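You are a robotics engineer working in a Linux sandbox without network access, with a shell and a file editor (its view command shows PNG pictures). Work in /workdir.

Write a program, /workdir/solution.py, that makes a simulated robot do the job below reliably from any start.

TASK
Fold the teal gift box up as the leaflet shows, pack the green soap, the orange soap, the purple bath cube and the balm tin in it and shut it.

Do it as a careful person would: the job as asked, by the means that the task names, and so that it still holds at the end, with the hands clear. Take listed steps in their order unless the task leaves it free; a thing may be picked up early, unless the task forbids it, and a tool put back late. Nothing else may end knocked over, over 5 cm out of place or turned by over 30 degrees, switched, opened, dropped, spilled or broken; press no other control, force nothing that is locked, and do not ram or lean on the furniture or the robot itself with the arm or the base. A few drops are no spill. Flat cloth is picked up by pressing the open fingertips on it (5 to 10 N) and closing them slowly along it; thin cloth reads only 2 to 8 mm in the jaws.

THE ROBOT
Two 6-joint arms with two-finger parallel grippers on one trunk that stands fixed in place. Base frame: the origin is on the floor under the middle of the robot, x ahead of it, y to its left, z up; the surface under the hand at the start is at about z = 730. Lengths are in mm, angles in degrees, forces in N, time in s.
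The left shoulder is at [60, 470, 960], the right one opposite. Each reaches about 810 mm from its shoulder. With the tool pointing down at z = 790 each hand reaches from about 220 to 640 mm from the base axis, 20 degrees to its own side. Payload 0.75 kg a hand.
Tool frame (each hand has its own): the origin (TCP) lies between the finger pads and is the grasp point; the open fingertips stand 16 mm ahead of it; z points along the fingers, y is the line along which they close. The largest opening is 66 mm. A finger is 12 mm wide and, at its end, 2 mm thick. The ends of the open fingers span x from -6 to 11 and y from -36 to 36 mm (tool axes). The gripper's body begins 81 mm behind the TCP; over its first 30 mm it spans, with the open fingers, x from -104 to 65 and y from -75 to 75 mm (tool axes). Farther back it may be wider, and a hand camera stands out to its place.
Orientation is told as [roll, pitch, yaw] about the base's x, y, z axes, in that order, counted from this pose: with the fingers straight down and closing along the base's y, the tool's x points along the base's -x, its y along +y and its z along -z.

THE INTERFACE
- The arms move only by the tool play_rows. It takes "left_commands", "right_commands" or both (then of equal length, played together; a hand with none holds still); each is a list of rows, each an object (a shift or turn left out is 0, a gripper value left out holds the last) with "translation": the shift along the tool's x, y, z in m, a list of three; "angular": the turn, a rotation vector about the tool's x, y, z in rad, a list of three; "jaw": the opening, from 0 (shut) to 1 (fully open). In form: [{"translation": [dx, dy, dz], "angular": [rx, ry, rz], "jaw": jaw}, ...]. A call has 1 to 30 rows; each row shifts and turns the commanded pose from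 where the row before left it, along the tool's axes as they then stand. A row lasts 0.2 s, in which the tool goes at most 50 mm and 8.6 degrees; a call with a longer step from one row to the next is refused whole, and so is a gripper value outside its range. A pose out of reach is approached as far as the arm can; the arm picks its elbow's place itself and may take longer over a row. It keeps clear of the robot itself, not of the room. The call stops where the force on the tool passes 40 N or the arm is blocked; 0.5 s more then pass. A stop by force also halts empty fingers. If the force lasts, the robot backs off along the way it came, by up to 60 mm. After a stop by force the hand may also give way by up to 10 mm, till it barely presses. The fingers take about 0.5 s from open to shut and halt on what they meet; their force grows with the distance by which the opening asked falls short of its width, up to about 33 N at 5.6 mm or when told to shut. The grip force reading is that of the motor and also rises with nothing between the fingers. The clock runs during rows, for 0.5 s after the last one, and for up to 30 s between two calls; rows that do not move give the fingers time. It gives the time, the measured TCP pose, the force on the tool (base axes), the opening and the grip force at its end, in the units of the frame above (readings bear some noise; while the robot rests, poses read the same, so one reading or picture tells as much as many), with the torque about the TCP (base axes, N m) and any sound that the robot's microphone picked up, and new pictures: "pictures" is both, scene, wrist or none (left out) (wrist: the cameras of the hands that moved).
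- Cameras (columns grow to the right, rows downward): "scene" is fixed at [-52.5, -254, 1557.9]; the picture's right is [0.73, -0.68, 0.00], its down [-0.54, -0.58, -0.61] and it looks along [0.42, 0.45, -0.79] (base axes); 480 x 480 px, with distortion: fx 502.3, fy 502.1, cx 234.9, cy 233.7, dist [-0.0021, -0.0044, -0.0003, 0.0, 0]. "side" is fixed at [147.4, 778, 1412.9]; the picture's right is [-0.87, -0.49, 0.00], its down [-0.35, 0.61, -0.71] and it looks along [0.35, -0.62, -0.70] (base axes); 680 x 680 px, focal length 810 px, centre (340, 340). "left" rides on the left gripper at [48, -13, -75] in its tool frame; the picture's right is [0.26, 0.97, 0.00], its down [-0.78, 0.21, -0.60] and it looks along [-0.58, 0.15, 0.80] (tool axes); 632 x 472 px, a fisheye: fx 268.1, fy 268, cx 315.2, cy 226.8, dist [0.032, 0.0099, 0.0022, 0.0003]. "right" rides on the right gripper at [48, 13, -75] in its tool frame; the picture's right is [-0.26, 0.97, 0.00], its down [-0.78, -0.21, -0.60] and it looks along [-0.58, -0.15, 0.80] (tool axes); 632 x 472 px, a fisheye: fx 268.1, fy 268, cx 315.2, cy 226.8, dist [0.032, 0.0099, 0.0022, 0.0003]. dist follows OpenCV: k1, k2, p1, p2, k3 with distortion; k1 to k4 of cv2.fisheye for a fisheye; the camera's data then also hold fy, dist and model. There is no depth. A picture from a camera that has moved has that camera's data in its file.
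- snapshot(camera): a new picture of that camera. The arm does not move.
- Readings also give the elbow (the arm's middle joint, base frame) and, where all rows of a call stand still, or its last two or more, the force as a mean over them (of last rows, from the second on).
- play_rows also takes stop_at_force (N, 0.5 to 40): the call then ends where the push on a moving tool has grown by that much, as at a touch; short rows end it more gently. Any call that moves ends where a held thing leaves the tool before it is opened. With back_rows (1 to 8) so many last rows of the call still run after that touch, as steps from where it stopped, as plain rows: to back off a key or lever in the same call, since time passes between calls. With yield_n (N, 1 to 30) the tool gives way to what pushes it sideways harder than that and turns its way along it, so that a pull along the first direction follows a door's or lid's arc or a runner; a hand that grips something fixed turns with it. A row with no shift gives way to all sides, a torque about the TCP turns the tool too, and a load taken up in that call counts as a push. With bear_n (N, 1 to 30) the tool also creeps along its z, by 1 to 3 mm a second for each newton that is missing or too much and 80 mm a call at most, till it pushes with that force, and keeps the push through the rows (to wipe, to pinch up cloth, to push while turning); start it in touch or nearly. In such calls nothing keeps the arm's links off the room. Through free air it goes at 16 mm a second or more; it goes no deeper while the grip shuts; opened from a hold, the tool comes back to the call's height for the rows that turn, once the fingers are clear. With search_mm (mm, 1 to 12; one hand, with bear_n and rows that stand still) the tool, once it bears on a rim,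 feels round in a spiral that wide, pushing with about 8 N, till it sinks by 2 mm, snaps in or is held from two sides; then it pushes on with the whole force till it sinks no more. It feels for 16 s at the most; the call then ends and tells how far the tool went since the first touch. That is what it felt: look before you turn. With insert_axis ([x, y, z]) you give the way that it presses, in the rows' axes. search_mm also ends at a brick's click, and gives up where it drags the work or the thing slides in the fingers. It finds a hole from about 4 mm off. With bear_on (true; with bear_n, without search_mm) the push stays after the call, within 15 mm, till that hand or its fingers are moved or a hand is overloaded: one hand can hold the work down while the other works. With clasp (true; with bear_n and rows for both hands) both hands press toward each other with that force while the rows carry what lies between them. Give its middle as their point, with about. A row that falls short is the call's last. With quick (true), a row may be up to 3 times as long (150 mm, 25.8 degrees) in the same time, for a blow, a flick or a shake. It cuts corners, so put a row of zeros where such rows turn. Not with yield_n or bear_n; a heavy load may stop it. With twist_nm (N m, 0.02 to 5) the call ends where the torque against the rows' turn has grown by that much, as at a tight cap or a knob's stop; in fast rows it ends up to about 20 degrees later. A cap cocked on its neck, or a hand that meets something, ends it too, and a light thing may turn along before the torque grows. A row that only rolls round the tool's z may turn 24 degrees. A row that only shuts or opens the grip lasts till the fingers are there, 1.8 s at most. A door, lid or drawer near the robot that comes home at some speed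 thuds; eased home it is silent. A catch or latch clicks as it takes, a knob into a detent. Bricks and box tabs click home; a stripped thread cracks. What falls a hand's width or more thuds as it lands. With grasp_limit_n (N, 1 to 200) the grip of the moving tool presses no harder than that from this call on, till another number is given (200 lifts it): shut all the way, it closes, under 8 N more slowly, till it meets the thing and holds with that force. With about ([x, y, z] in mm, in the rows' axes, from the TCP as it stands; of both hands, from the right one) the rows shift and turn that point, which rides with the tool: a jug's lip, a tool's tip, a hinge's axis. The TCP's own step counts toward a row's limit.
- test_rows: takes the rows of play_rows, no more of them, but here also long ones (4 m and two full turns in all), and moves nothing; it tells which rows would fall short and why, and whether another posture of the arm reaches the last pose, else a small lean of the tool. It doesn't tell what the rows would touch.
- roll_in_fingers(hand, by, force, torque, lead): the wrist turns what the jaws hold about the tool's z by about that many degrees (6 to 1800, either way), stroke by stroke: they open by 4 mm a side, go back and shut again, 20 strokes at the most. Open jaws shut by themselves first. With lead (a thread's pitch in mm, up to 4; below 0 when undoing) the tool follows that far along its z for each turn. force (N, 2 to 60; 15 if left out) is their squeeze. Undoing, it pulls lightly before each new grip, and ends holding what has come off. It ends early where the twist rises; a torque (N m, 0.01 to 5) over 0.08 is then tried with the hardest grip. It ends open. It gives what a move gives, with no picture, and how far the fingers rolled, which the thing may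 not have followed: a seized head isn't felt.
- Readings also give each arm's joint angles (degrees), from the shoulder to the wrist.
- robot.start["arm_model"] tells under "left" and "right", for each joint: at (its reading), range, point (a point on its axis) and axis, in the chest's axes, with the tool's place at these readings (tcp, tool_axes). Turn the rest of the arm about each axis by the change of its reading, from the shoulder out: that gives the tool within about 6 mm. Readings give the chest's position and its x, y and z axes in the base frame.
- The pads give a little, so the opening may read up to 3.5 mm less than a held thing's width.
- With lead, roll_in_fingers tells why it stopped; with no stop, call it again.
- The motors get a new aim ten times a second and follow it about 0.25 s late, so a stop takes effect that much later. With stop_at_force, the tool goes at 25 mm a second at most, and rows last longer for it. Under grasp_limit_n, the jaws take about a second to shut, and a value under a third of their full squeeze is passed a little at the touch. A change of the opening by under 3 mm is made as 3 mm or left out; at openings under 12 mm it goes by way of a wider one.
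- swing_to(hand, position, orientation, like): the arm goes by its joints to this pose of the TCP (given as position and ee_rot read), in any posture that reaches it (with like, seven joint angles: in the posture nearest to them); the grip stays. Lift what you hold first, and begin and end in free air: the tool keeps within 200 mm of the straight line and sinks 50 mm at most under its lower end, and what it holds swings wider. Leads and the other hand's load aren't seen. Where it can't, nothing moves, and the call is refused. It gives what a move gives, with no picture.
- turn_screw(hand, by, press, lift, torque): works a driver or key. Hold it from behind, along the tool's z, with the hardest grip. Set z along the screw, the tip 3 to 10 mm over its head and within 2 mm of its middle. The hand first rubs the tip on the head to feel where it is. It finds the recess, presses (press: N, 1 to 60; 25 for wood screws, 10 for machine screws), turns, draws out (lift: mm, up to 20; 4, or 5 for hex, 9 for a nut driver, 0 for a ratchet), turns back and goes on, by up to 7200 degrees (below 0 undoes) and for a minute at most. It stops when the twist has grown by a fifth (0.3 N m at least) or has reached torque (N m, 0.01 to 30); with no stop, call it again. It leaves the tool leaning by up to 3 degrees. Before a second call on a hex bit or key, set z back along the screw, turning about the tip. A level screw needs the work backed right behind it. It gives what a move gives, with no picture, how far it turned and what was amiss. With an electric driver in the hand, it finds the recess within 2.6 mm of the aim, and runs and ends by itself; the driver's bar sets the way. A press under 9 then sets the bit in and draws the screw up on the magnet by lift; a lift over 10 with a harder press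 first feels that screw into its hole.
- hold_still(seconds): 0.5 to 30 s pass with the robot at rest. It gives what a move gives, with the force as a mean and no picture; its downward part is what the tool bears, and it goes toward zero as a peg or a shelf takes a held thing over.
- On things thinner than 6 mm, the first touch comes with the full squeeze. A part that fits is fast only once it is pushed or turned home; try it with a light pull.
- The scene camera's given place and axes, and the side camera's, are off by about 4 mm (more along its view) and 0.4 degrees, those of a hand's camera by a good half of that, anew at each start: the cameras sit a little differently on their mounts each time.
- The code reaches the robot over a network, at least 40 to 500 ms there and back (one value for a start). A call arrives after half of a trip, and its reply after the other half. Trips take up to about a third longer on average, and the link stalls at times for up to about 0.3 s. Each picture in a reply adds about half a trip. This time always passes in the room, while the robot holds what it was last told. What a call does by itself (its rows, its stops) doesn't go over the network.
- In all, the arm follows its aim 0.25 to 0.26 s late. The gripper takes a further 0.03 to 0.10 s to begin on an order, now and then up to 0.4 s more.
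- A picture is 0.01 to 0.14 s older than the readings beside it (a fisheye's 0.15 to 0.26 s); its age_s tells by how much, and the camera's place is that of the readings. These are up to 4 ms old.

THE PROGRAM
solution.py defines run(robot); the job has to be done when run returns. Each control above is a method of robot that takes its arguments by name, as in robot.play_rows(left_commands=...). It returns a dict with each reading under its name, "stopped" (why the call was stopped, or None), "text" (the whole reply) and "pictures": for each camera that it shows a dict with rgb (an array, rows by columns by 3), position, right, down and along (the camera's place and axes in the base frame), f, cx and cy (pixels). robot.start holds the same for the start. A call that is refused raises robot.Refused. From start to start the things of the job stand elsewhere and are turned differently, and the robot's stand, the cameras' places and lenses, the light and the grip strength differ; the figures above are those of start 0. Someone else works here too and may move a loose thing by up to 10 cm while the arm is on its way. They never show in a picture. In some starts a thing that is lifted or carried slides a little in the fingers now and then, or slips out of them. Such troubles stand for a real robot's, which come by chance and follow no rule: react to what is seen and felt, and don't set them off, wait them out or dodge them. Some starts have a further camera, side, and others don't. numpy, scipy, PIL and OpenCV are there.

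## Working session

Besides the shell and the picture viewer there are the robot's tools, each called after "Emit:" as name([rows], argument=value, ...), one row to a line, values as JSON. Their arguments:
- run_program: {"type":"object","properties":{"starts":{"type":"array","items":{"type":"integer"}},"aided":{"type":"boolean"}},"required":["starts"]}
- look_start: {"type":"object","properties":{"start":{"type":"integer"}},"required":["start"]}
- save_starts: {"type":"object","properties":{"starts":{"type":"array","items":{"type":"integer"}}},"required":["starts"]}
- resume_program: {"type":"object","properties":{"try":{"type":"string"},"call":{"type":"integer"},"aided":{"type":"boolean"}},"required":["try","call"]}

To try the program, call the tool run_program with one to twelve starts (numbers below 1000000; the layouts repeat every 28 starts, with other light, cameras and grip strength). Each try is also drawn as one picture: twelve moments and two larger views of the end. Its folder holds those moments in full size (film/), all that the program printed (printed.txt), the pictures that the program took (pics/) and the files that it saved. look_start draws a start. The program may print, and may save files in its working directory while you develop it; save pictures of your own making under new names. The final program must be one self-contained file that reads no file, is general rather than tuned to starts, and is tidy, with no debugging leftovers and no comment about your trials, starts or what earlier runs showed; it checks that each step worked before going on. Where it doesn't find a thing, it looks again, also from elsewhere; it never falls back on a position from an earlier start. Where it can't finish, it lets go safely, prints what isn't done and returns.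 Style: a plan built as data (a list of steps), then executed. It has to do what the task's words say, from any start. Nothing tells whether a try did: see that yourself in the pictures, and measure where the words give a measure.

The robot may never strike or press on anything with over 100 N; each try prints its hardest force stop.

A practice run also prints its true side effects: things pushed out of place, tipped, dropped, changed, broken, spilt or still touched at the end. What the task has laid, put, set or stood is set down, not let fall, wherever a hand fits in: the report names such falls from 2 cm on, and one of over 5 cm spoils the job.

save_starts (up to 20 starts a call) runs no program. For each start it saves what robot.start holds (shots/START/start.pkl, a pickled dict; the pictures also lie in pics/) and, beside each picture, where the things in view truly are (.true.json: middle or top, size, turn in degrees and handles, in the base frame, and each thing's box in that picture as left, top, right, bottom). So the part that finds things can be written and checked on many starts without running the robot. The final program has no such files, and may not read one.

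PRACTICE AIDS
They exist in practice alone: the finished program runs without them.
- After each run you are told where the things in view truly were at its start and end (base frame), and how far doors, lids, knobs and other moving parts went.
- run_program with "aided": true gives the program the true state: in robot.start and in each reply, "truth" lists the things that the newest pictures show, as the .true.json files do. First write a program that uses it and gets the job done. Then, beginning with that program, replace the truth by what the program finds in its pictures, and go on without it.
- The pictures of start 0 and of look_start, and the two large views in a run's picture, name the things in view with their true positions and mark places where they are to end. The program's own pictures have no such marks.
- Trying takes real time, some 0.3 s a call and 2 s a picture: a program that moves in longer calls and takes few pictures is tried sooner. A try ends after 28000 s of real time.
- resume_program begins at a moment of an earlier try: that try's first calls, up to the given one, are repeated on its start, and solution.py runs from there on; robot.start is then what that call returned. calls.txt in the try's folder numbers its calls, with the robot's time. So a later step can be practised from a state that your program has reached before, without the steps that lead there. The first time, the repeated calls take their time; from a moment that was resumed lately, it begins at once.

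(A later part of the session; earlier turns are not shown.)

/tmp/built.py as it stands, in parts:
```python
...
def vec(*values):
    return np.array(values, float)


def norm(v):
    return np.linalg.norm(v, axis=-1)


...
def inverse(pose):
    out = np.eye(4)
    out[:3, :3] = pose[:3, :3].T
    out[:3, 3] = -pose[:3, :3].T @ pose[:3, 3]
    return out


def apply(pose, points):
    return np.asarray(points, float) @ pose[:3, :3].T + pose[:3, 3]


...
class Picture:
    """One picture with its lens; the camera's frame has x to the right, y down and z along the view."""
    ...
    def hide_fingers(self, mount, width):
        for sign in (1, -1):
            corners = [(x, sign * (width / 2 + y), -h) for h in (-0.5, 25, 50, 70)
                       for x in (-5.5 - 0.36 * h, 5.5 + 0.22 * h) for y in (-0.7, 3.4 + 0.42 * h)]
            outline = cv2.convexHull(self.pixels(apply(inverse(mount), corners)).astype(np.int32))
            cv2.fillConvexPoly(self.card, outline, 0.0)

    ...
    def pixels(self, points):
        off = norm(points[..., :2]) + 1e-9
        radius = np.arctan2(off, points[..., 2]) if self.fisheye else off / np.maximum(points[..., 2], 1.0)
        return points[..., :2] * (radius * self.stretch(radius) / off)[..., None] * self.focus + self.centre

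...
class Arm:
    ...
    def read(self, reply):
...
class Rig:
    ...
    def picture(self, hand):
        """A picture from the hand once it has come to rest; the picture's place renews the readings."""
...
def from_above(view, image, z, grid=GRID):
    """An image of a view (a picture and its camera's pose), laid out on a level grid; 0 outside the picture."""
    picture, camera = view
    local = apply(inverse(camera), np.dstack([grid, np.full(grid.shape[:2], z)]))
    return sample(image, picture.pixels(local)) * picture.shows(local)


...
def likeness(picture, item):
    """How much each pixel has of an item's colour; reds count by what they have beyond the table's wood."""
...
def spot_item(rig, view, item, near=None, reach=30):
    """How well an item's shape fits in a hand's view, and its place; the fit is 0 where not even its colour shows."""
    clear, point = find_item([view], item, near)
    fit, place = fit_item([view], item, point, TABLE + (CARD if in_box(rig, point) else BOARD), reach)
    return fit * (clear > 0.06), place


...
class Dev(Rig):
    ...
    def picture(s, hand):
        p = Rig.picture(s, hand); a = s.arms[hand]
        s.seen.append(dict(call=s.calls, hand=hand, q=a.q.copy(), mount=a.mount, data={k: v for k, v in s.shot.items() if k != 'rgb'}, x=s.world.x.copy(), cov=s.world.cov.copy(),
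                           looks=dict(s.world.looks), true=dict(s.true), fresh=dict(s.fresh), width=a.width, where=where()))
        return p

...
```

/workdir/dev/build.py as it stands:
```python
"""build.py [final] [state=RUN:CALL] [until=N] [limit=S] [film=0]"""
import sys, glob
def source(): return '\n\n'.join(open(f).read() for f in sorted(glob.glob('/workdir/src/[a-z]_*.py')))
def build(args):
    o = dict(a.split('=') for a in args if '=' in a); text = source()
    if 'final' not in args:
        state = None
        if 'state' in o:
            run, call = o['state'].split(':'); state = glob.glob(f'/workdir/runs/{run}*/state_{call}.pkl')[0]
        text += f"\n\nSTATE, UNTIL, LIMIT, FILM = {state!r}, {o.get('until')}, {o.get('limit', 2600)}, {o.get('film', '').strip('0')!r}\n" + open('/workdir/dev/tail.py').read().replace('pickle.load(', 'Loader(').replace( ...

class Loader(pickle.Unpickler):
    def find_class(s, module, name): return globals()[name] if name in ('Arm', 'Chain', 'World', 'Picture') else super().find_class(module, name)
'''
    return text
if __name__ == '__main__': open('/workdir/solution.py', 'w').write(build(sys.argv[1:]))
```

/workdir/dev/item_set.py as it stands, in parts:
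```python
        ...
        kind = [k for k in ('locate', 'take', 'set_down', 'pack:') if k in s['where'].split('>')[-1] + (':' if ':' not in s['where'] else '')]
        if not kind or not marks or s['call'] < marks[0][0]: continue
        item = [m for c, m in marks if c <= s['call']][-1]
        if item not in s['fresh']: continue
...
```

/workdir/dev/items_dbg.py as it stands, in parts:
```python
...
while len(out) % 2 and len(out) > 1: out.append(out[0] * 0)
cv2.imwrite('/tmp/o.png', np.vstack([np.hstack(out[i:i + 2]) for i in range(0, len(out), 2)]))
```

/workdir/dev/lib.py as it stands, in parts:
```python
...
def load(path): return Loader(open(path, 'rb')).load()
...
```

```bash
cd /workdir; cat > dev/item_eval.py <<'E'
"""item_eval.py [item-substring] [kinds] [patch.py] : how the item finder does on the collected views"""
import sys; exec(open('/workdir/dev/lib.py').read())
want = sys.argv[1] if len(sys.argv) > 1 else ''; kinds = sys.argv[2].split(',') if len(sys.argv) > 2 else ['locate', 'take']
if len(sys.argv) > 3: exec(open(sys.argv[3]).read())
def view_of(o):
    d = dict(o['data']); d['rgb'] = cv2.imread(o['name'])[..., ::-1]; p = Picture(d); p.hide_fingers(o['mount'], o['width']); return p, o['cam']
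class R: pass
rows = []
for n, o in enumerate(pickle.load(open('/tmp/items.pkl', 'rb'))):
    if want not in o['item'] or o['kind'] not in kinds: continue
    (x, y, z), yaw, tilt = o['true'][o['item']]
    if tilt > 5 or z > 752: continue
    v = view_of(o); rig = R(); rig.world = R(); rig.world.box = lambda: o['box']
    px = v[0].pixels(apply(inverse(v[1]), vec((x, y, z + 9))))
    fit, place = spot_item(rig, v, o['item']) if o['kind'] == 'locate' else spot_item(rig, v, o['item'], vec(x + 4, y - 3), 14)
    period = {"balm tin": 1, "purple bath cube": 90}.get(o['item'], 180)
    e = norm(place[:2] - (x, y)); ey = (place[2] - yaw + period / 2) % period - period / 2
    rows.append((fit, e, ey, n, o['run'], o['call'], o['kind'], o['item'], px[0].round()))
for kind in kinds:
    r = sorted(x for x in rows if x[6] == kind); ok = [x for x in r if x[1] < 12 and abs(x[2]) < 12]
    print(kind, len(r), 'right', len(ok), 'fits', np.percentile([x[0] for x in ok], (0, 5, 25, 50, 100)).round(2).tolist(), 'err', np.percentile([x[1] for x in ok], (50, 90)).round(1))
    for x in r:
        if x not in ok: print('   wrong %.2f %.0f %.0f' % x[:3], *x[3:])
E
OMP_NUM_THREADS=1 python3 dev/item_eval.py orange locate,take,pack:
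```

```text
locate 56 right 47 fits [0.65, 0.67, 0.85, 1.04, 1.85] err [5.  7.5]
   wrong 0.65 7 -28 559 061_start30 543 locate orange soap [424. 203.]
   wrong 0.73 27 18 786 062_start40 643 locate orange soap [297. 111.]
   wrong 0.74 39 83 627 062_start33 604 locate orange soap [223. 230.]
   wrong 0.76 27 87 787 062_start40 645 locate orange soap [311. 126.]
   wrong 0.78 24 3 789 062_start40 659 locate orange soap [309. 121.]
   wrong 0.82 145 80 628 062_start33 606 locate orange soap [285. 126.]
   wrong 0.96 16 3 9 042_start19 634 locate orange soap [509.  67.]
   wrong 1.03 12 6 851 062_start44 718 locate orange soap [379. 115.]
   wrong 1.07 14 -4 603 062_start31 576 locate orange soap [269. 263.]
take 75 right 64 fits [0.84, 0.89, 1.14, 1.29, 1.73] err [5.5 9.2]
   wrong 0.75 16 8 631 062_start33 621 take orange soap [305.  94.]
   wrong 0.80 20 -8 541 061_start29 582 take orange soap [322. 116.]
   wrong 0.96 19 6 133 053_start10 653 take orange soap [298.  99.]
   wrong 1.15 39 23 629 062_start33 609 take orange soap [344. 311.]
   wrong 1.38 13 3 188 053_start6 656 take orange soap [312. 177.]
   wrong 1.39 13 4 203 053_start6 730 take orange soap [312. 180.]
   wrong 1.39 14 3 197 053_start6 701 take orange soap [315. 179.]
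   wrong 1.40 13 5 191 053_start6 672 take orange soap [311. 180.]
   wrong 1.44 13 3 200 053_start6 716 take orange soap [310. 177.]
   wrong 1.45 13 -1 182 053_start6 628 take orange soap [311. 179.]
   wrong 1.50 13 0 185 053_start6 642 take orange soap [309. 179.]
pack: 76 right 29 fits [0.0, 0.0, 0.93, 1.34, 1.74] err [6.7 9.5]
   wrong 0.00 13 -1 451 061_start23 603 pack: orange soap [318. 106.]
   wrong 0.00 38 54 850 062_start44 713 pack: orange soap [451. 426.]
   wrong 0.00 392 -34 177 053_start6 607 pack: orange soap [345. 532.]
   wrong 0.00 393 -34 651 062_start34 607 pack: orange soap [353. 536.]
   wrong 0.00 428 42 131 053_start10 647 pack: orange soap [480. 536.]
   wrong 0.00 428 42 740 062_start38 567 pack: orange soap [486. 532.]
   wrong 0.00 429 -6 447 061_start23 583 pack: orange soap [367. 517.]
   wrong 0.00 446 -6 785 062_start40 639 pack: orange soap [422. 517.]
   wrong 0.00 483 66 342 054_start17 559 pack: orange soap [465. 509.]
   wrong 0.00 484 61 216 053_start7 658 pack: orange soap [493. 516.]
   wrong 0.00 484 62 673 062_start35 531 pack: orange soap [500. 509.]
   wrong 0.00 491 -61 360 054_start18 591 pack: orange soap [394. 497.]
   wrong 0.00 513 -84 495 061_start27 651 pack: orange soap [529. 495.]
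   wrong 0.00 530 -13 403 054_start21 678 pack: orange soap [513. 498.]
   wrong 0.00 533 -41 155 053_start11 619 pack: orange soap [512. 489.]
   wrong 0.00 534 -41 763 062_start39 549 pack: orange soap [510. 483.]
   wrong 0.00 543 17 470 061_start26 702 pack: orange soap [482. 472.]
   wrong 0.00 578 -85 277 053_start9 580 pack: orange soap [548. 468.]
   wrong 0.00 578 -85 717 062_start37 534 pack: orange soap [560. 458.]
   wrong 0.00 581 -8 70 043_start4 688 pack: orange soap [573. 479.]
   wrong 0.00 583 -8 583 061_start32 616 pack: orange soap [578. 454.]
   wrong 0.00 584 48 519 061_start28 687 pack: orange soap [ 383. -323.]
   wrong 0.00 585 80 626 062_start33 600 pack: orange soap [524. 446.]
   wrong 0.54 42 60 320 054_start16 685 pack: orange soap [441. 382.]
   wrong 0.57 51 35 105 043_start5 730 pack: orange soap [373. 493.]
   wrong 0.70 18 2 633 062_start33 636 pack: orange soap [310. 127.]
   wrong 0.80 21 56 54 043_start3 655 pack: orange soap [423. 402.]
   wrong 0.92 21 1 298 054_start13 677 pack: orange soap [439. 480.]
   wrong 0.93 25 -40 558 061_start30 538 pack: orange soap [337. 384.]
   wrong 1.02 30 58 807 062_start41 624 pack: orange soap [435. 477.]
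   wrong 1.15 25 44 602 062_start31 571 pack: orange soap [411. 404.]
   wrong 1.16 25 -42 425 061_start22 612 pack: orange soap [289. 408.]
   wrong 1.16 28 4 382 054_start20 643 pack: orange soap [382. 483.]
   wrong 1.20 17 26 696 062_start36 625 pack: orange soap [470. 451.]
   wrong 1.23 26 2 238 053_start8 639 pack: orange soap [461. 454.]
   wrong 1.26 28 -38 539 061_start29 574 pack: orange soap [347. 354.]
   wrong 1.31 21 -24 7 042_start19 627 pack: orange soap [284. 350.]
   wrong 1.34 14 3 196 053_start6 699 pack: orange soap [317. 178.]
   wrong 1.35 14 3 205 053_start6 742 pack: orange soap [316. 178.]
   wrong 1.36 13 3 199 053_start6 714 pack: orange soap [316. 175.]
   wrong 1.37 13 0 184 053_start6 640 pack: orange soap [314. 176.]
   wrong 1.38 13 3 187 053_start6 654 pack: orange soap [315. 180.]
   wrong 1.38 13 4 202 053_start6 728 pack: orange soap [314. 178.]
   wrong 1.38 13 5 190 053_start6 670 pack: orange soap [313. 178.]
   wrong 1.39 13 -1 181 053_start6 626 pack: orange soap [313. 174.]
   wrong 1.40 13 2 193 053_start6 685 pack: orange soap [315. 177.]
   wrong 1.41 21 13 826 062_start42 681 pack: orange soap [384. 453.]
```

```bash
cd /workdir; for i in green purple tin; do echo $i; OMP_NUM_THREADS=1 python3 dev/item_eval.py $i locate,take,pack:; done
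```

```text
green
locate 63 right 39 fits [0.67, 0.99, 1.53, 1.64, 1.96] err [4.2 8.1]
   wrong 0.00 166 24 610 062_start31 611 locate green soap [188. 243.]
   wrong 0.00 203 68 116 043_start5 808 locate green soap [603.  29.]
   wrong 0.00 276 11 115 043_start5 806 locate green soap [433. -28.]
   wrong 0.00 376 -75 611 062_start31 613 locate green soap [186. 243.]
   wrong 0.50 391 -9 78 043_start4 735 locate green soap [185. 247.]
   wrong 0.51 382 -12 96 043_start4 807 locate green soap [188. 243.]
   wrong 0.51 371 -21 90 043_start4 783 locate green soap [188. 245.]
   wrong 0.52 377 -51 84 043_start4 759 locate green soap [188. 243.]
   wrong 0.52 385 -3 81 043_start4 747 locate green soap [189. 245.]
   wrong 0.52 374 -51 87 043_start4 771 locate green soap [188. 243.]
   wrong 0.54 384 -3 93 043_start4 795 locate green soap [189. 244.]
   wrong 0.68 23 -81 76 043_start4 731 locate green soap [203. 225.]
   wrong 0.68 12 78 89 043_start4 781 locate green soap [430. 173.]
   wrong 0.69 11 78 92 043_start4 793 locate green soap [430. 173.]
   wrong 0.71 10 78 83 043_start4 757 locate green soap [429. 172.]
   wrong 0.72 24 -84 88 043_start4 779 locate green soap [206. 223.]
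   wrong 0.72 11 78 86 043_start4 769 locate green soap [430. 172.]
   wrong 0.73 22 -84 85 043_start4 767 locate green soap [206. 223.]
   wrong 0.74 11 78 95 043_start4 805 locate green soap [430. 171.]
   wrong 0.76 22 -84 82 043_start4 755 locate green soap [203. 224.]
   wrong 0.78 24 84 94 043_start4 803 locate green soap [205. 221.]
   wrong 0.80 24 84 79 043_start4 743 locate green soap [187. 231.]
   wrong 0.90 24 -90 91 043_start4 791 locate green soap [204. 220.]
   wrong 0.94 25 83 348 054_start17 599 locate green soap [222. 235.]
take 38 right 37 fits [1.35, 1.44, 1.6, 1.68, 1.83] err [5.  8.6]
   wrong 1.74 12 1 660 062_start34 648 take green soap [298.  78.]
pack: 64 right 44 fits [0.84, 0.9, 1.2, 1.43, 1.98] err [ 5.1 10. ]
   wrong 0.00 58 -75 811 062_start41 645 pack: green soap [ 77. -80.]
   wrong 0.00 442 24 388 054_start20 667 pack: green soap [ 614. -402.]
   wrong 0.00 479 41 524 061_start28 711 pack: green soap [ 505. -257.]
   wrong 0.00 510 -78 543 061_start29 596 pack: green soap [ 703. -247.]
   wrong 0.00 527 13 702 062_start36 648 pack: green soap [ -97. -301.]
   wrong 0.00 536 -86 57 043_start3 677 pack: green soap [  29. -381.]
   wrong 0.00 556 -15 587 061_start32 635 pack: green soap [-129. -258.]
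   wrong 0.00 577 -73 854 062_start44 733 pack: green soap [  12. -307.]
   wrong 0.00 614 -34 11 042_start19 652 pack: green soap [ 232. -352.]
   wrong 0.87 25 55 681 062_start35 569 pack: green soap [273. 410.]
   wrong 0.92 13 5 795 062_start40 691 pack: green soap [294. 401.]
   wrong 1.00 15 -14 636 062_start33 651 pack: green soap [265. 382.]
   wrong 1.02 11 -25 432 061_start22 649 pack: green soap [154. 345.]
   wrong 1.03 10 41 748 062_start38 605 pack: green soap [288. 382.]
   wrong 1.03 13 0 75 043_start4 726 pack: green soap [315. 374.]
   wrong 1.08 23 54 223 053_start7 693 pack: green soap [265. 409.]
   wrong 1.11 17 35 140 053_start10 695 pack: green soap [279. 380.]
   wrong 1.12 15 -8 658 062_start34 641 pack: green soap [262. 389.]
   wrong 1.17 11 -38 367 054_start18 625 pack: green soap [320. 357.]
   wrong 1.19 23 25 480 061_start26 748 pack: green soap [316. 395.]
purple
locate 39 right 39 fits [1.17, 1.38, 1.65, 1.78, 1.91] err [4.5 8.5]
take 40 right 40 fits [1.1, 1.42, 1.76, 1.86, 1.95] err [4.1 9. ]
pack: 39 right 16 fits [0.83, 0.96, 1.05, 1.32, 1.95] err [6.2 9.8]
   wrong 0.00 501 20 356 054_start18 571 pack: purple bath cube [ 489. -442.]
   wrong 0.00 536 -36 2 042_start19 589 pack: purple bath cube [ 500. -391.]
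   wrong 0.00 562 -33 338 054_start17 539 pack: purple bath cube [333. 506.]
   wrong 0.89 16 -30 736 062_start38 547 pack: purple bath cube [318. 405.]
   wrong 0.89 22 -31 669 062_start35 510 pack: purple bath cube [245. 403.]
   wrong 0.96 22 -32 212 053_start7 638 pack: purple bath cube [242. 401.]
   wrong 0.98 26 -30 127 053_start10 625 pack: purple bath cube [314. 407.]
   wrong 0.99 30 32 647 062_start34 584 pack: purple bath cube [213. 398.]
   wrong 1.07 17 0 781 062_start40 615 pack: purple bath cube [240. 407.]
   wrong 1.14 14 -4 622 062_start33 580 pack: purple bath cube [253. 369.]
   wrong 1.14 18 -2 378 054_start20 623 pack: purple bath cube [180. 370.]
   wrong 1.16 16 6 491 061_start27 631 pack: purple bath cube [260. 392.]
   wrong 1.21 13 -2 535 061_start29 553 pack: purple bath cube [215. 323.]
   wrong 1.24 15 13 579 061_start32 596 pack: purple bath cube [380. 381.]
   wrong 1.25 15 11 234 053_start8 619 pack: purple bath cube [244. 379.]
   wrong 1.26 23 8 713 062_start37 513 pack: purple bath cube [287. 379.]
   wrong 1.26 18 4 803 062_start41 604 pack: purple bath cube [319. 367.]
   wrong 1.28 15 -7 399 054_start21 658 pack: purple bath cube [295. 373.]
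   wrong 1.28 13 4 23 043_start13 820 pack: purple bath cube [314. 381.]
   wrong 1.28 15 4 294 054_start13 657 pack: purple bath cube [312. 368.]
   wrong 1.29 23 13 65 043_start4 644 pack: purple bath cube [369. 377.]
   wrong 1.30 22 5 273 053_start9 560 pack: purple bath cube [273. 380.]
   wrong 1.33 19 11 692 062_start36 603 pack: purple bath cube [245. 378.]
tin
locate 47 right 47 fits [0.75, 1.62, 1.74, 1.77, 1.87] err [4.5 8.2]
take 71 right 71 fits [1.48, 1.58, 1.7, 1.77, 1.95] err [5.  8.5]
pack: 31 right 31 fits [1.52, 1.64, 1.82, 1.85, 1.9] err [4.1 9.1]
```

```bash
cd /workdir; sed -i "s/if c <= s\['call'\]/if c < s['call']/; s/s\['call'\] < marks/s['call'] <= marks/" dev/item_set.py; python3 dev/item_set.py > /dev/null; cat > dev/item_crops.py <<'E'
import sys; exec(open('/workdir/dev/lib.py').read())
if len(sys.argv) > 3: exec(open(sys.argv[3]).read())
out = []; done = set()
for n, o in enumerate(pickle.load(open('/tmp/items.pkl', 'rb'))):
    if sys.argv[1] not in o['item'] or o['kind'] not in sys.argv[2].split(','): continue
    if (o['run'], o['kind']) in done and o['run'] not in ('062_start33', '062_start40'): continue
    done.add((o['run'], o['kind']))
    (x, y, z), yaw, tilt = o['true'][o['item']]
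    d = dict(o['data']); d['rgb'] = cv2.imread(o['name'])[..., ::-1]; p = Picture(d); p.hide_fingers(o['mount'], o['width'])
    grid = vec(x, y) + np.stack(np.meshgrid(*[np.arange(-60, 60.)] * 2), -1)
    im = np.dstack([from_above((p, o['cam']), p.rgb[..., k], z + 9, grid) for k in (2, 1, 0)]).astype(np.uint8)
    lk = from_above((p, o['cam']), likeness(p, o['item']), z + 9, grid); lk = np.dstack([(lk * 255).astype(np.uint8)] * 3)
    im = np.ascontiguousarray(np.vstack([im, lk])); cv2.putText(im, str(n), (2, 135), 0, .4, (0, 255, 255), 1); out.append(im)
while len(out) % 13: out.append(out[0] * 0)
cv2.imwrite('/tmp/o.png', np.vstack([np.hstack(out[i:i + 13]) for i in range(0, len(out), 13)]))
E
python3 dev/item_crops.py orange locate
```

```text
(no output)
```

View /tmp/o.png

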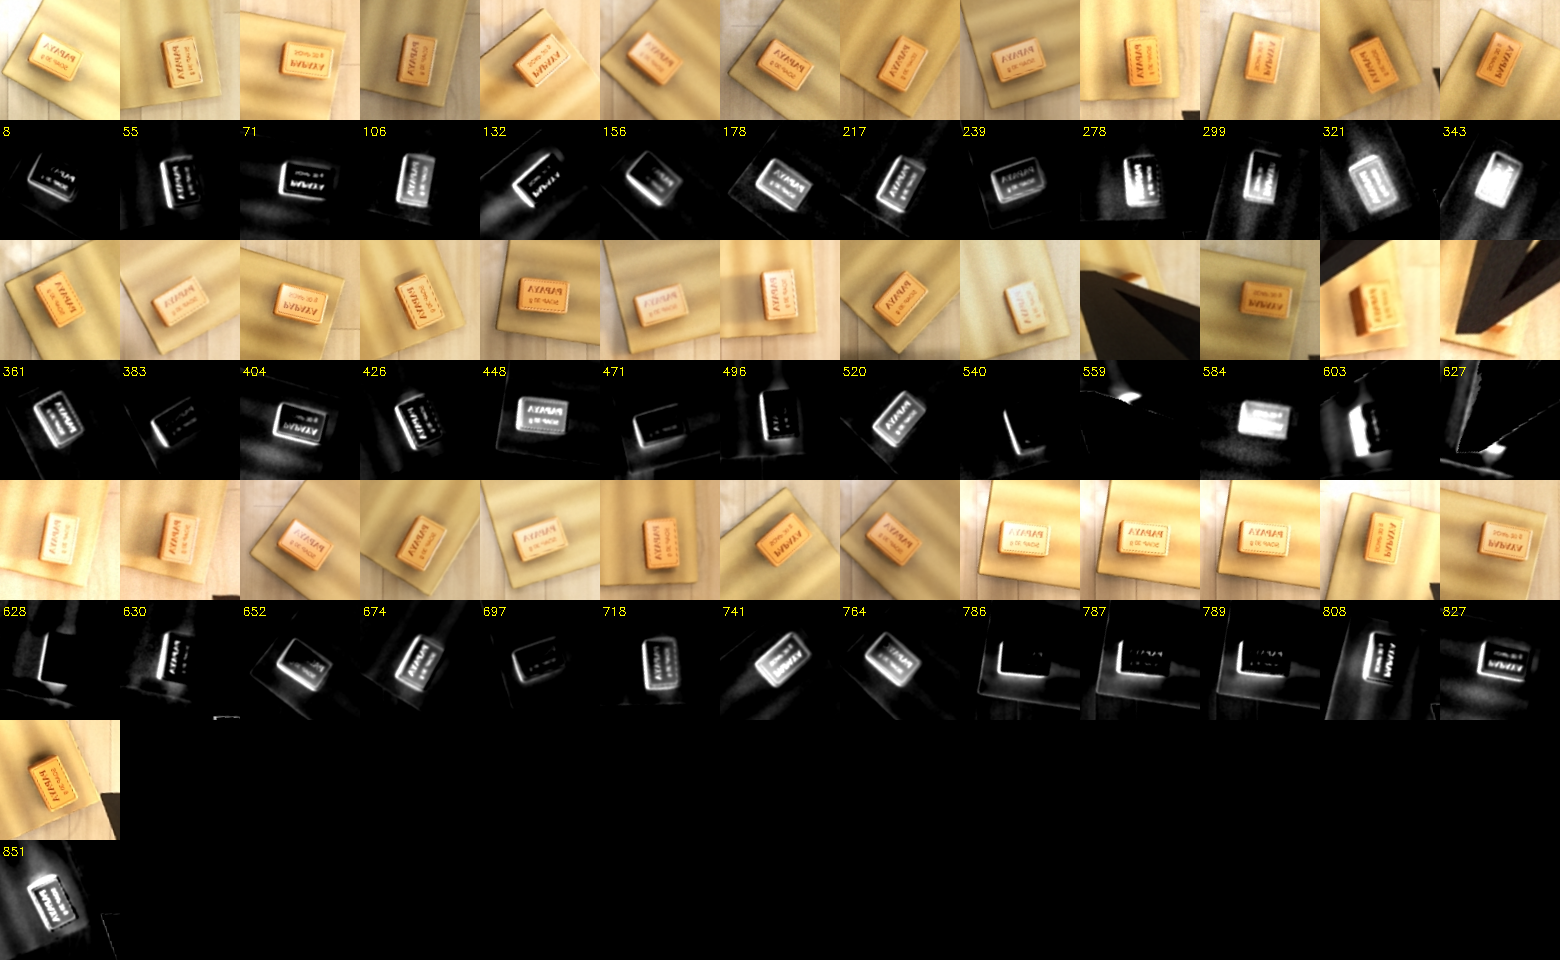

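```bash
cd /workdir; cat > /tmp/p1.py <<'E'
def lettering(smooth):
    """How much fine print there is round each pixel."""
    green = np.log(smooth[..., 1] + 20)
    ink = np.clip((cv2.morphologyEx(green, cv2.MORPH_BLACKHAT, np.ones((7, 7), np.uint8)) - 0.035) / 0.05, 0, 1)
    return ink

def likeness(picture, item):
    smooth = cv2.GaussianBlur(picture.rgb, (0, 0), 0.8)
    red, green, blue = np.moveaxis(smooth / (smooth.sum(2, keepdims=True) + 30), 2, 0)
    wood = (picture.card < -0.9) & (red > blue + 0.05)
    ruddy = red - green - (np.median((red - green)[wood]) if wood.sum() > 2000 else 0.05)
    ink = np.clip((cv2.morphologyEx(red - green, cv2.MORPH_TOPHAT, np.ones((7, 7), np.uint8)) - 0.009) / 0.012, 0, 1)
    ink = ink * (ruddy > -0.01) * (green - blue > 0.02) * (cv2.erode(smooth[..., 0], np.ones((5, 5), np.uint8)) > 120)
    ink = 3 * cv2.GaussianBlur(ink, (0, 0), 3) - 0.4
    colour = {
        "green soap": np.minimum(green - red + 0.01, 1.5 * (red - blue)) / 0.09,
        "orange soap": np.maximum(np.minimum(ruddy - 0.025, 2 * (green - blue) - 0.14) / 0.1 * (smooth[..., 0] > 70), ink),
        "purple bath cube": np.minimum(blue - green - 0.01, 5 * (red - green + 0.02)) / 0.09,
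        "balm tin": (ruddy - 3 * np.maximum(green - blue, 0) - 0.02) / 0.15,
    }[item]
    return np.clip(colour, 0, 1).astype(np.float32)
E
python3 dev/item_crops.py orange locate /tmp/p1.py; OMP_NUM_THREADS=1 python3 dev/item_eval.py orange locate,take,pack: /tmp/p1.py
```

```text
locate 57 right 52 fits [0.68, 0.86, 1.07, 1.22, 1.85] err [5.1 8.5]
   wrong 0.66 7 -28 559 061_start30 543 locate orange soap [424. 203.]
   wrong 0.87 39 -88 627 062_start33 604 locate orange soap [223. 230.]
   wrong 0.88 116 12 786 062_start40 643 locate orange soap [297. 111.]
   wrong 1.03 16 3 9 042_start19 634 locate orange soap [509.  67.]
   wrong 1.20 14 -4 603 062_start31 576 locate orange soap [269. 263.]
take 75 right 66 fits [0.94, 1.02, 1.17, 1.32, 1.73] err [5.5 9. ]
   wrong 0.87 17 7 541 061_start29 582 take orange soap [322. 116.]
   wrong 1.10 39 23 629 062_start33 609 take orange soap [344. 311.]
   wrong 1.45 13 4 203 053_start6 730 take orange soap [312. 180.]
   wrong 1.45 13 3 188 053_start6 656 take orange soap [312. 177.]
   wrong 1.46 14 3 197 053_start6 701 take orange soap [315. 179.]
   wrong 1.47 13 5 191 053_start6 672 take orange soap [311. 180.]
   wrong 1.50 13 3 200 053_start6 716 take orange soap [310. 177.]
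   wrong 1.52 14 -1 182 053_start6 628 take orange soap [311. 179.]
   wrong 1.55 13 0 185 053_start6 642 take orange soap [309. 179.]
pack: 72 right 59 fits [0.9, 0.98, 1.29, 1.49, 1.8] err [5.8 9.3]
   wrong 0.00 13 -1 451 061_start23 603 pack: orange soap [318. 106.]
   wrong 0.88 12 3 108 043_start5 752 pack: orange soap [308. 106.]
   wrong 0.92 14 1 587 061_start32 635 pack: orange soap [309.  96.]
   wrong 0.99 13 -2 811 062_start41 645 pack: orange soap [316. 102.]
   wrong 1.41 14 3 196 053_start6 699 pack: orange soap [317. 178.]
   wrong 1.42 14 3 205 053_start6 742 pack: orange soap [316. 178.]
   wrong 1.43 13 3 199 053_start6 714 pack: orange soap [316. 175.]
   wrong 1.44 13 4 202 053_start6 728 pack: orange soap [314. 178.]
   wrong 1.45 13 5 190 053_start6 670 pack: orange soap [313. 178.]
   wrong 1.45 13 0 184 053_start6 640 pack: orange soap [314. 176.]
   wrong 1.46 13 3 187 053_start6 654 pack: orange soap [315. 180.]
   wrong 1.47 13 2 193 053_start6 685 pack: orange soap [315. 177.]
   wrong 1.48 14 -1 181 053_start6 626 pack: orange soap [313. 174.]
```

View /tmp/o.png

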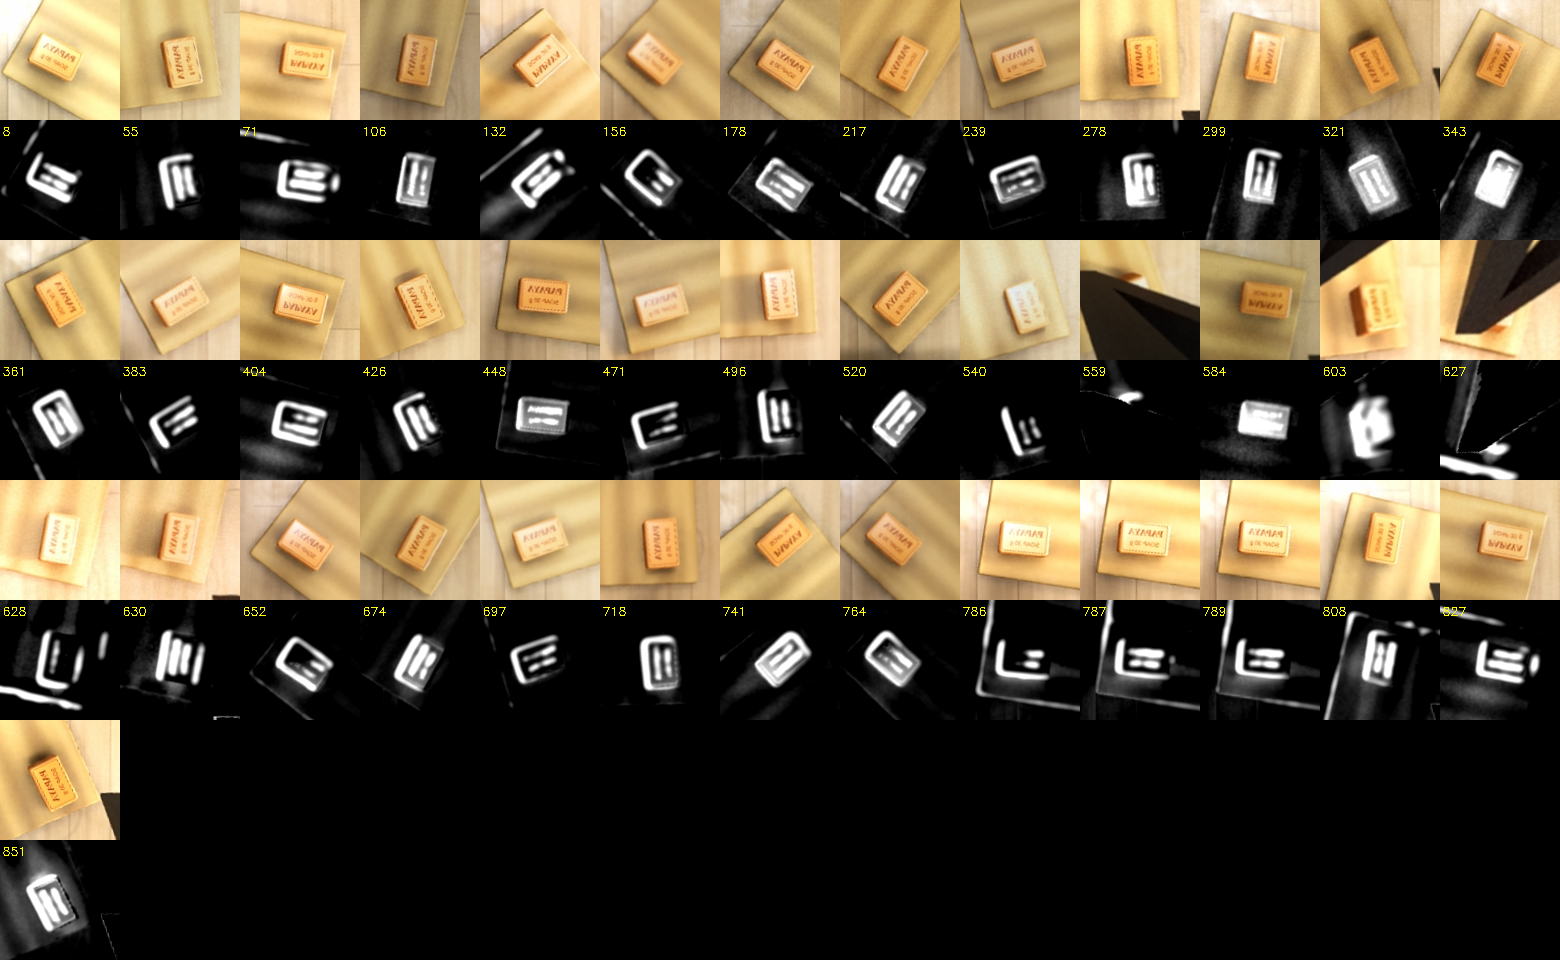

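```bash
cd /workdir; cat > /tmp/p2.py <<'E'
def likeness(picture, item):
    smooth = cv2.GaussianBlur(picture.rgb, (0, 0), 0.8)
    red, green, blue = np.moveaxis(smooth / (smooth.sum(2, keepdims=True) + 30), 2, 0)
    wood = (picture.card < -0.9) & (red > blue + 0.05)
    ruddy = red - green - (np.median((red - green)[wood]) if wood.sum() > 2000 else 0.05)
    warm = cv2.erode(((ruddy > -0.045) & (green > blue + 0.01) & (smooth[..., 0] > 120)).astype(np.uint8), np.ones((11, 11), np.uint8))
    ink = np.sqrt(cv2.cornerMinEigenVal(np.log(smooth[..., 1] + 20), 9).clip(0))
    ink = warm * (ink - 0.004) / 0.005
    colour = {
        "green soap": np.minimum(green - red + 0.01, 1.5 * (red - blue)) / 0.09,
        "orange soap": np.maximum(np.minimum(ruddy - 0.025, 2 * (green - blue) - 0.14) / 0.1 * (smooth[..., 0] > 70), ink),
        "purple bath cube": np.minimum(blue - green - 0.01, 5 * (red - green + 0.02)) / 0.09,
        "balm tin": (ruddy - 3 * np.maximum(green - blue, 0) - 0.02) / 0.15,
    }[item]
    return np.clip(colour, 0, 1).astype(np.float32)
E
python3 dev/item_crops.py orange locate /tmp/p2.py; OMP_NUM_THREADS=1 python3 dev/item_eval.py orange locate,take,pack: /tmp/p2.py | grep -v 053_start6
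```

```text
locate 57 right 6 fits [1.86, 1.86, 1.89, 1.93, 1.97] err [3.8 7.7]
   wrong 0.69 344 71 471 061_start26 706 locate orange soap [289. 116.]
   wrong 0.70 346 32 472 061_start26 708 locate orange soap [291. 112.]
   wrong 0.71 365 75 8 042_start19 632 locate orange soap [317. 110.]
   wrong 0.72 418 30 448 061_start23 587 locate orange soap [323. 122.]
   wrong 0.77 265 -44 827 062_start42 686 locate orange soap [300. 129.]
   wrong 0.78 404 -41 584 061_start32 620 locate orange soap [325. 116.]
   wrong 0.80 122 64 764 062_start39 553 locate orange soap [314. 123.]
   wrong 0.81 328 53 698 062_start36 631 locate orange soap [294. 126.]
   wrong 0.83 320 -48 9 042_start19 634 locate orange soap [509.  67.]
   wrong 0.84 422 -74 385 054_start20 651 locate orange soap [376.  89.]
   wrong 0.84 419 -45 343 054_start17 563 locate orange soap [323.  90.]
   wrong 0.85 90 -62 745 062_start38 590 locate orange soap [440.  74.]
   wrong 0.85 334 74 697 062_start36 629 locate orange soap [296. 111.]
   wrong 0.89 374 6 741 062_start38 571 locate orange soap [320. 119.]
   wrong 0.90 358 20 239 053_start8 643 locate orange soap [299.  95.]
   wrong 0.90 331 -4 106 043_start5 735 locate orange soap [303. 128.]
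   wrong 0.91 442 -21 426 061_start22 617 locate orange soap [314. 133.]
   wrong 0.92 168 -49 718 062_start37 538 locate orange soap [285. 128.]
   wrong 0.92 401 -52 559 061_start30 543 locate orange soap [424. 203.]
   wrong 0.93 394 26 361 054_start18 595 locate orange soap [320. 122.]
   wrong 0.93 348 46 384 054_start20 649 locate orange soap [309. 135.]
   wrong 0.93 347 -70 55 043_start3 660 locate orange soap [314. 131.]
   wrong 0.93 357 13 156 053_start11 623 locate orange soap [296. 128.]
   wrong 0.94 378 47 630 062_start33 619 locate orange soap [332. 131.]
   wrong 0.95 420 -83 217 053_start7 662 locate orange soap [301. 130.]
   wrong 0.96 377 2 325 054_start16 709 locate orange soap [372.  91.]
   wrong 0.97 264 11 473 061_start26 710 locate orange soap [363.  64.]
   wrong 0.98 323 78 132 053_start10 651 locate orange soap [317. 136.]
   wrong 0.99 175 -2 540 061_start29 579 locate orange soap [282. 120.]
   wrong 1.00 220 -81 497 061_start27 657 locate orange soap [321. 119.]
   wrong 1.00 300 -4 628 062_start33 606 locate orange soap [285. 126.]
   wrong 1.01 117 16 383 054_start20 647 locate orange soap [301. 135.]
   wrong 1.01 445 82 808 062_start41 628 locate orange soap [342. 109.]
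   wrong 1.01 294 -4 404 054_start21 682 locate orange soap [296. 121.]
   wrong 1.02 383 -80 299 054_start13 681 locate orange soap [317.  92.]
   wrong 1.02 364 39 321 054_start16 690 locate orange soap [378. 102.]
   wrong 1.02 436 -60 520 061_start28 692 locate orange soap [310. 123.]
   wrong 1.03 148 80 560 061_start30 545 locate orange soap [344. 120.]
   wrong 1.06 339 20 278 053_start9 584 locate orange soap [332. 121.]
   wrong 1.06 401 -81 787 062_start40 645 locate orange soap [311. 126.]
   wrong 1.07 166 -30 496 061_start27 655 locate orange soap [296. 117.]
   wrong 1.07 402 81 786 062_start40 643 locate orange soap [297. 111.]
   wrong 1.08 356 33 851 062_start44 718 locate orange soap [379. 115.]
   wrong 1.09 474 5 627 062_start33 604 locate orange soap [223. 230.]
   wrong 1.09 394 -63 789 062_start40 659 locate orange soap [309. 121.]
   wrong 1.17 352 20 699 062_start36 633 locate orange soap [369.  65.]
   wrong 1.19 408 -73 603 062_start31 576 locate orange soap [269. 263.]
   wrong 1.20 318 68 674 062_start35 535 locate orange soap [314. 128.]
   wrong 1.22 199 -25 652 062_start34 611 locate orange soap [298. 100.]
   wrong 1.24 295 -8 71 043_start4 692 locate orange soap [304. 150.]
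take 75 right 57 fits [0.97, 0.99, 1.13, 1.31, 1.97] err [5.1 9. ]
   wrong 0.00 12 -84 10 042_start19 637 take orange soap [335. 127.]
   wrong 0.00 21 3 322 054_start16 692 take orange soap [277. 102.]
   wrong 0.00 30 -21 344 054_start17 565 take orange soap [299. 103.]
   wrong 0.00 35 68 279 053_start9 586 take orange soap [288. 106.]
   wrong 0.00 41 1 218 053_start7 664 take orange soap [291. 106.]
   wrong 0.00 506 76 300 054_start13 683 take orange soap [296.  88.]
   wrong 0.00 522 31 386 054_start20 654 take orange soap [329. 106.]
   wrong 0.00 546 -46 631 062_start33 621 take orange soap [305.  94.]
   wrong 0.00 583 -8 585 061_start32 622 take orange soap [295.  92.]
   wrong 0.92 16 11 629 062_start33 609 take orange soap [344. 311.]
pack: 72 right 62 fits [0.0, 1.04, 1.45, 1.68, 1.98] err [5.8 9.2]
   wrong 1.36 13 -1 324 054_start16 705 pack: orange soap [288.  95.]
```

View /tmp/o.png

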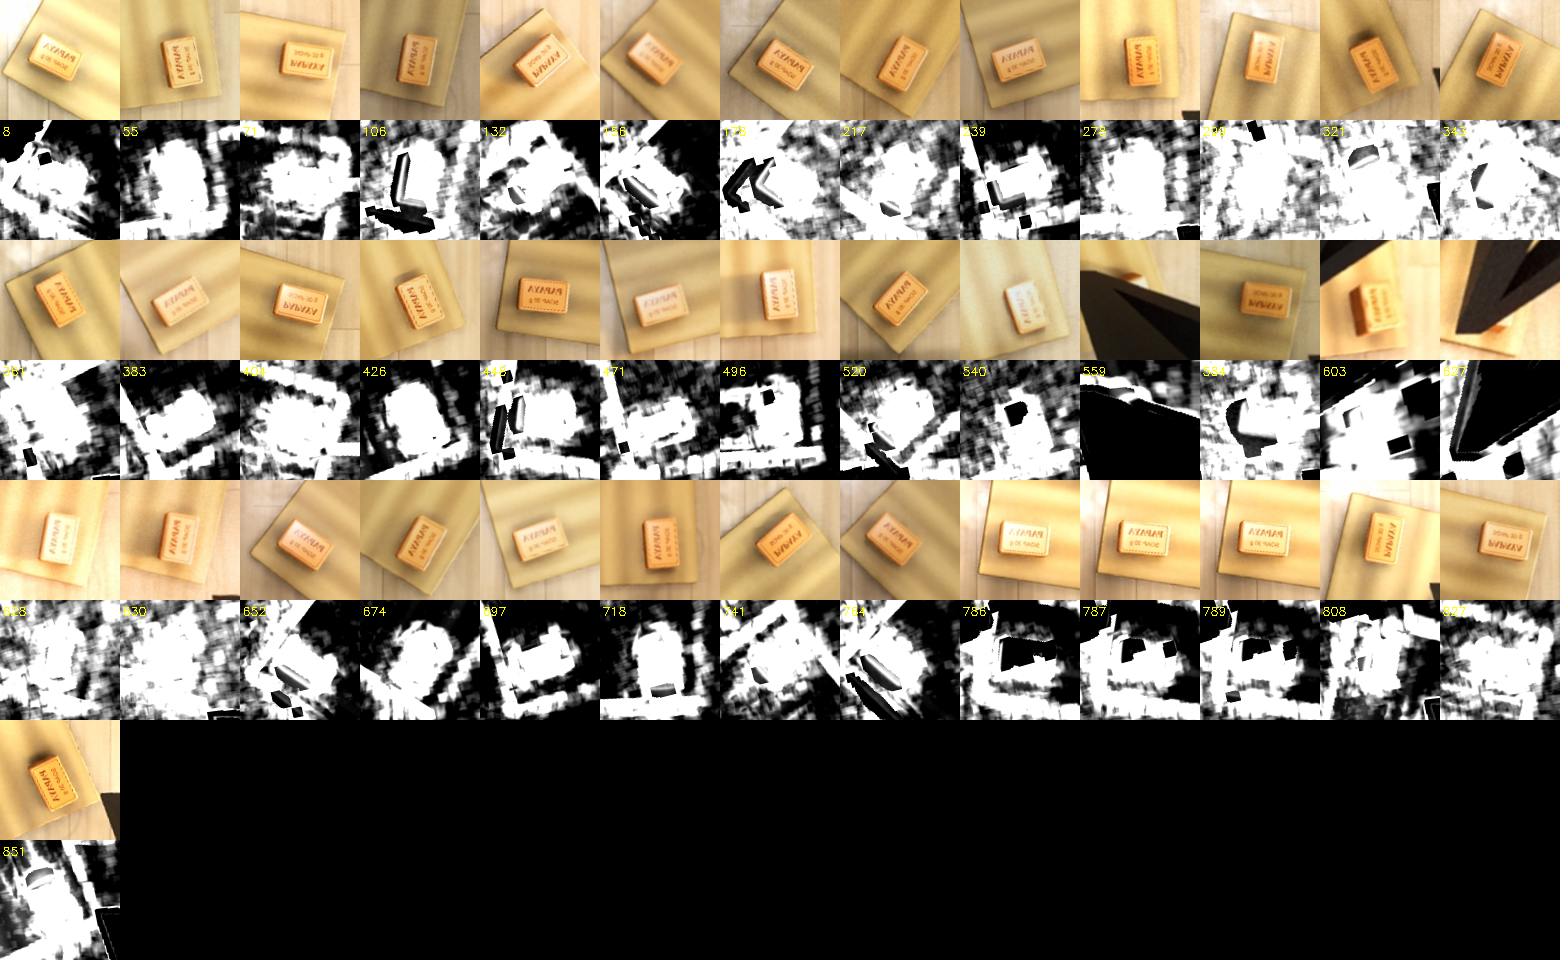

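```bash
cd /workdir; cat > /tmp/st.py <<'E'
import sys; exec(open('/workdir/dev/lib.py').read())
np.set_printoptions(precision=3)
rows = []
for n, o in enumerate(pickle.load(open('/tmp/items.pkl', 'rb'))):
    if 'orange' not in o['item'] or o['kind'] not in ('locate', 'take') or o['run'] == '053_start6': continue
    (x, y, z), yaw, tilt = o['true'][o['item']]
    if n in (559, 627, 629) or z < 745: continue
    d = dict(o['data']); d['rgb'] = cv2.imread(o['name'])[..., ::-1]; p = Picture(d); p.hide_fingers(o['mount'], o['width'])
    grid = vec(x, y) + np.stack(np.meshgrid(*[np.arange(-60, 60.)] * 2), -1); r = norm(grid - (x, y))
    smooth = cv2.GaussianBlur(p.rgb, (0, 0), 0.8); row = []
    for k in (1, 2):
        ink = np.sqrt(cv2.cornerMinEigenVal(np.log(smooth[..., k] + 20), 9).clip(0))
        a = from_above((p, o['cam']), ink, z + 9, grid)
        row += [np.percentile(a[r < 16], 30), np.percentile(a[r < 16], 70), np.median(a[r > 42]), np.percentile(a[r > 42], 95)]
    red, green, blue = np.moveaxis(smooth / (smooth.sum(2, keepdims=True) + 30), 2, 0)
    row += [np.mean(from_above((p, o['cam']), c, z + 9, grid)[r < 14]) for c in (red - green, green - blue)]
    rows.append((o['kind'] == 'take', *row))
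rows = np.array(rows)
for t in (0, 1): print(np.percentile(rows[rows[:, 0] == t, 1:], (0, 10, 50, 90, 100), axis=0))
E
python3 /tmp/st.py
```

```text
[[0.002 0.005 0.004 0.013 0.002 0.008 0.005 0.018 0.    0.004]
 [0.018 0.034 0.004 0.016 0.024 0.04  0.006 0.021 0.051 0.07 ]
 [0.029 0.058 0.006 0.02  0.043 0.082 0.008 0.024 0.095 0.13 ]
 [0.038 0.075 0.008 0.028 0.056 0.11  0.012 0.033 0.147 0.177]
 [0.043 0.089 0.018 0.122 0.065 0.131 0.019 0.116 0.177 0.194]]
[[0.009 0.02  0.003 0.008 0.013 0.023 0.004 0.011 0.049 0.092]
 [0.013 0.059 0.004 0.01  0.018 0.071 0.005 0.014 0.08  0.114]
 [0.018 0.078 0.005 0.015 0.026 0.1   0.007 0.02  0.135 0.151]
 [0.029 0.102 0.011 0.07  0.043 0.146 0.011 0.053 0.187 0.183]
 [0.033 0.121 0.019 0.095 0.052 0.191 0.019 0.087 0.206 0.19 ]]
```

```bash
cd /workdir; cat > /tmp/p2.py <<'E'
def likeness(picture, item):
    smooth = cv2.GaussianBlur(picture.rgb, (0, 0), 0.8)
    red, green, blue = np.moveaxis(smooth / (smooth.sum(2, keepdims=True) + 30), 2, 0)
    wood = (picture.card < -0.9) & (red > blue + 0.05)
    ruddy = red - green - (np.median((red - green)[wood]) if wood.sum() > 2000 else 0.05)
    warm = cv2.erode(((red > green - 0.01) & (smooth[..., 0] > 130)).astype(np.uint8), np.ones((11, 11), np.uint8))
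    warm = warm * (cv2.blur(green - blue, (15, 15)) > 0.035)
    ink = warm * (np.sqrt(cv2.cornerMinEigenVal(np.log(smooth[..., 2] + 20), 9).clip(0)) - 0.024) / 0.025
    colour = {
        "green soap": np.minimum(green - red + 0.01, 1.5 * (red - blue)) / 0.09,
        "orange soap": np.maximum(np.minimum(ruddy - 0.025, 2 * (green - blue) - 0.14) / 0.1 * (smooth[..., 0] > 70), ink),
        "purple bath cube": np.minimum(blue - green - 0.01, 5 * (red - green + 0.02)) / 0.09,
        "balm tin": (ruddy - 3 * np.maximum(green - blue, 0) - 0.02) / 0.15,
    }[item]
    return np.clip(colour, 0, 1).astype(np.float32)
E
python3 dev/item_crops.py orange locate /tmp/p2.py; OMP_NUM_THREADS=1 python3 dev/item_eval.py orange locate,take,pack: /tmp/p2.py | grep -v 053_start6 | head -30
```

```text
locate 57 right 49 fits [0.74, 1.02, 1.29, 1.42, 1.94] err [5.  7.8]
   wrong 0.54 346 85 383 054_start20 647 locate orange soap [301. 135.]
   wrong 0.55 382 -14 745 062_start38 590 locate orange soap [440.  74.]
   wrong 0.57 348 85 384 054_start20 649 locate orange soap [309. 135.]
   wrong 0.84 415 -4 627 062_start33 604 locate orange soap [223. 230.]
   wrong 0.85 669 -2 678 062_start35 554 locate orange soap [407.  88.]
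   wrong 0.87 421 17 603 062_start31 576 locate orange soap [269. 263.]
   wrong 0.98 22 -87 9 042_start19 634 locate orange soap [509.  67.]
   wrong 1.08 462 -49 628 062_start33 606 locate orange soap [285. 126.]
take 75 right 65 fits [1.08, 1.14, 1.28, 1.44, 1.86] err [5.4 8.8]
   wrong 0.93 16 4 541 061_start29 582 take orange soap [322. 116.]
   wrong 1.03 18 -7 629 062_start33 609 take orange soap [344. 311.]
   wrong 1.16 4 -84 788 062_start40 647 take orange soap [360.  96.]
pack: 72 right 60 fits [0.0, 0.0, 1.31, 1.5, 1.93] err [6.  9.4]
   wrong 0.89 12 3 108 043_start5 752 pack: orange soap [308. 106.]
   wrong 0.95 13 -2 811 062_start41 645 pack: orange soap [316. 102.]
   wrong 1.07 14 2 324 054_start16 705 pack: orange soap [288.  95.]
```

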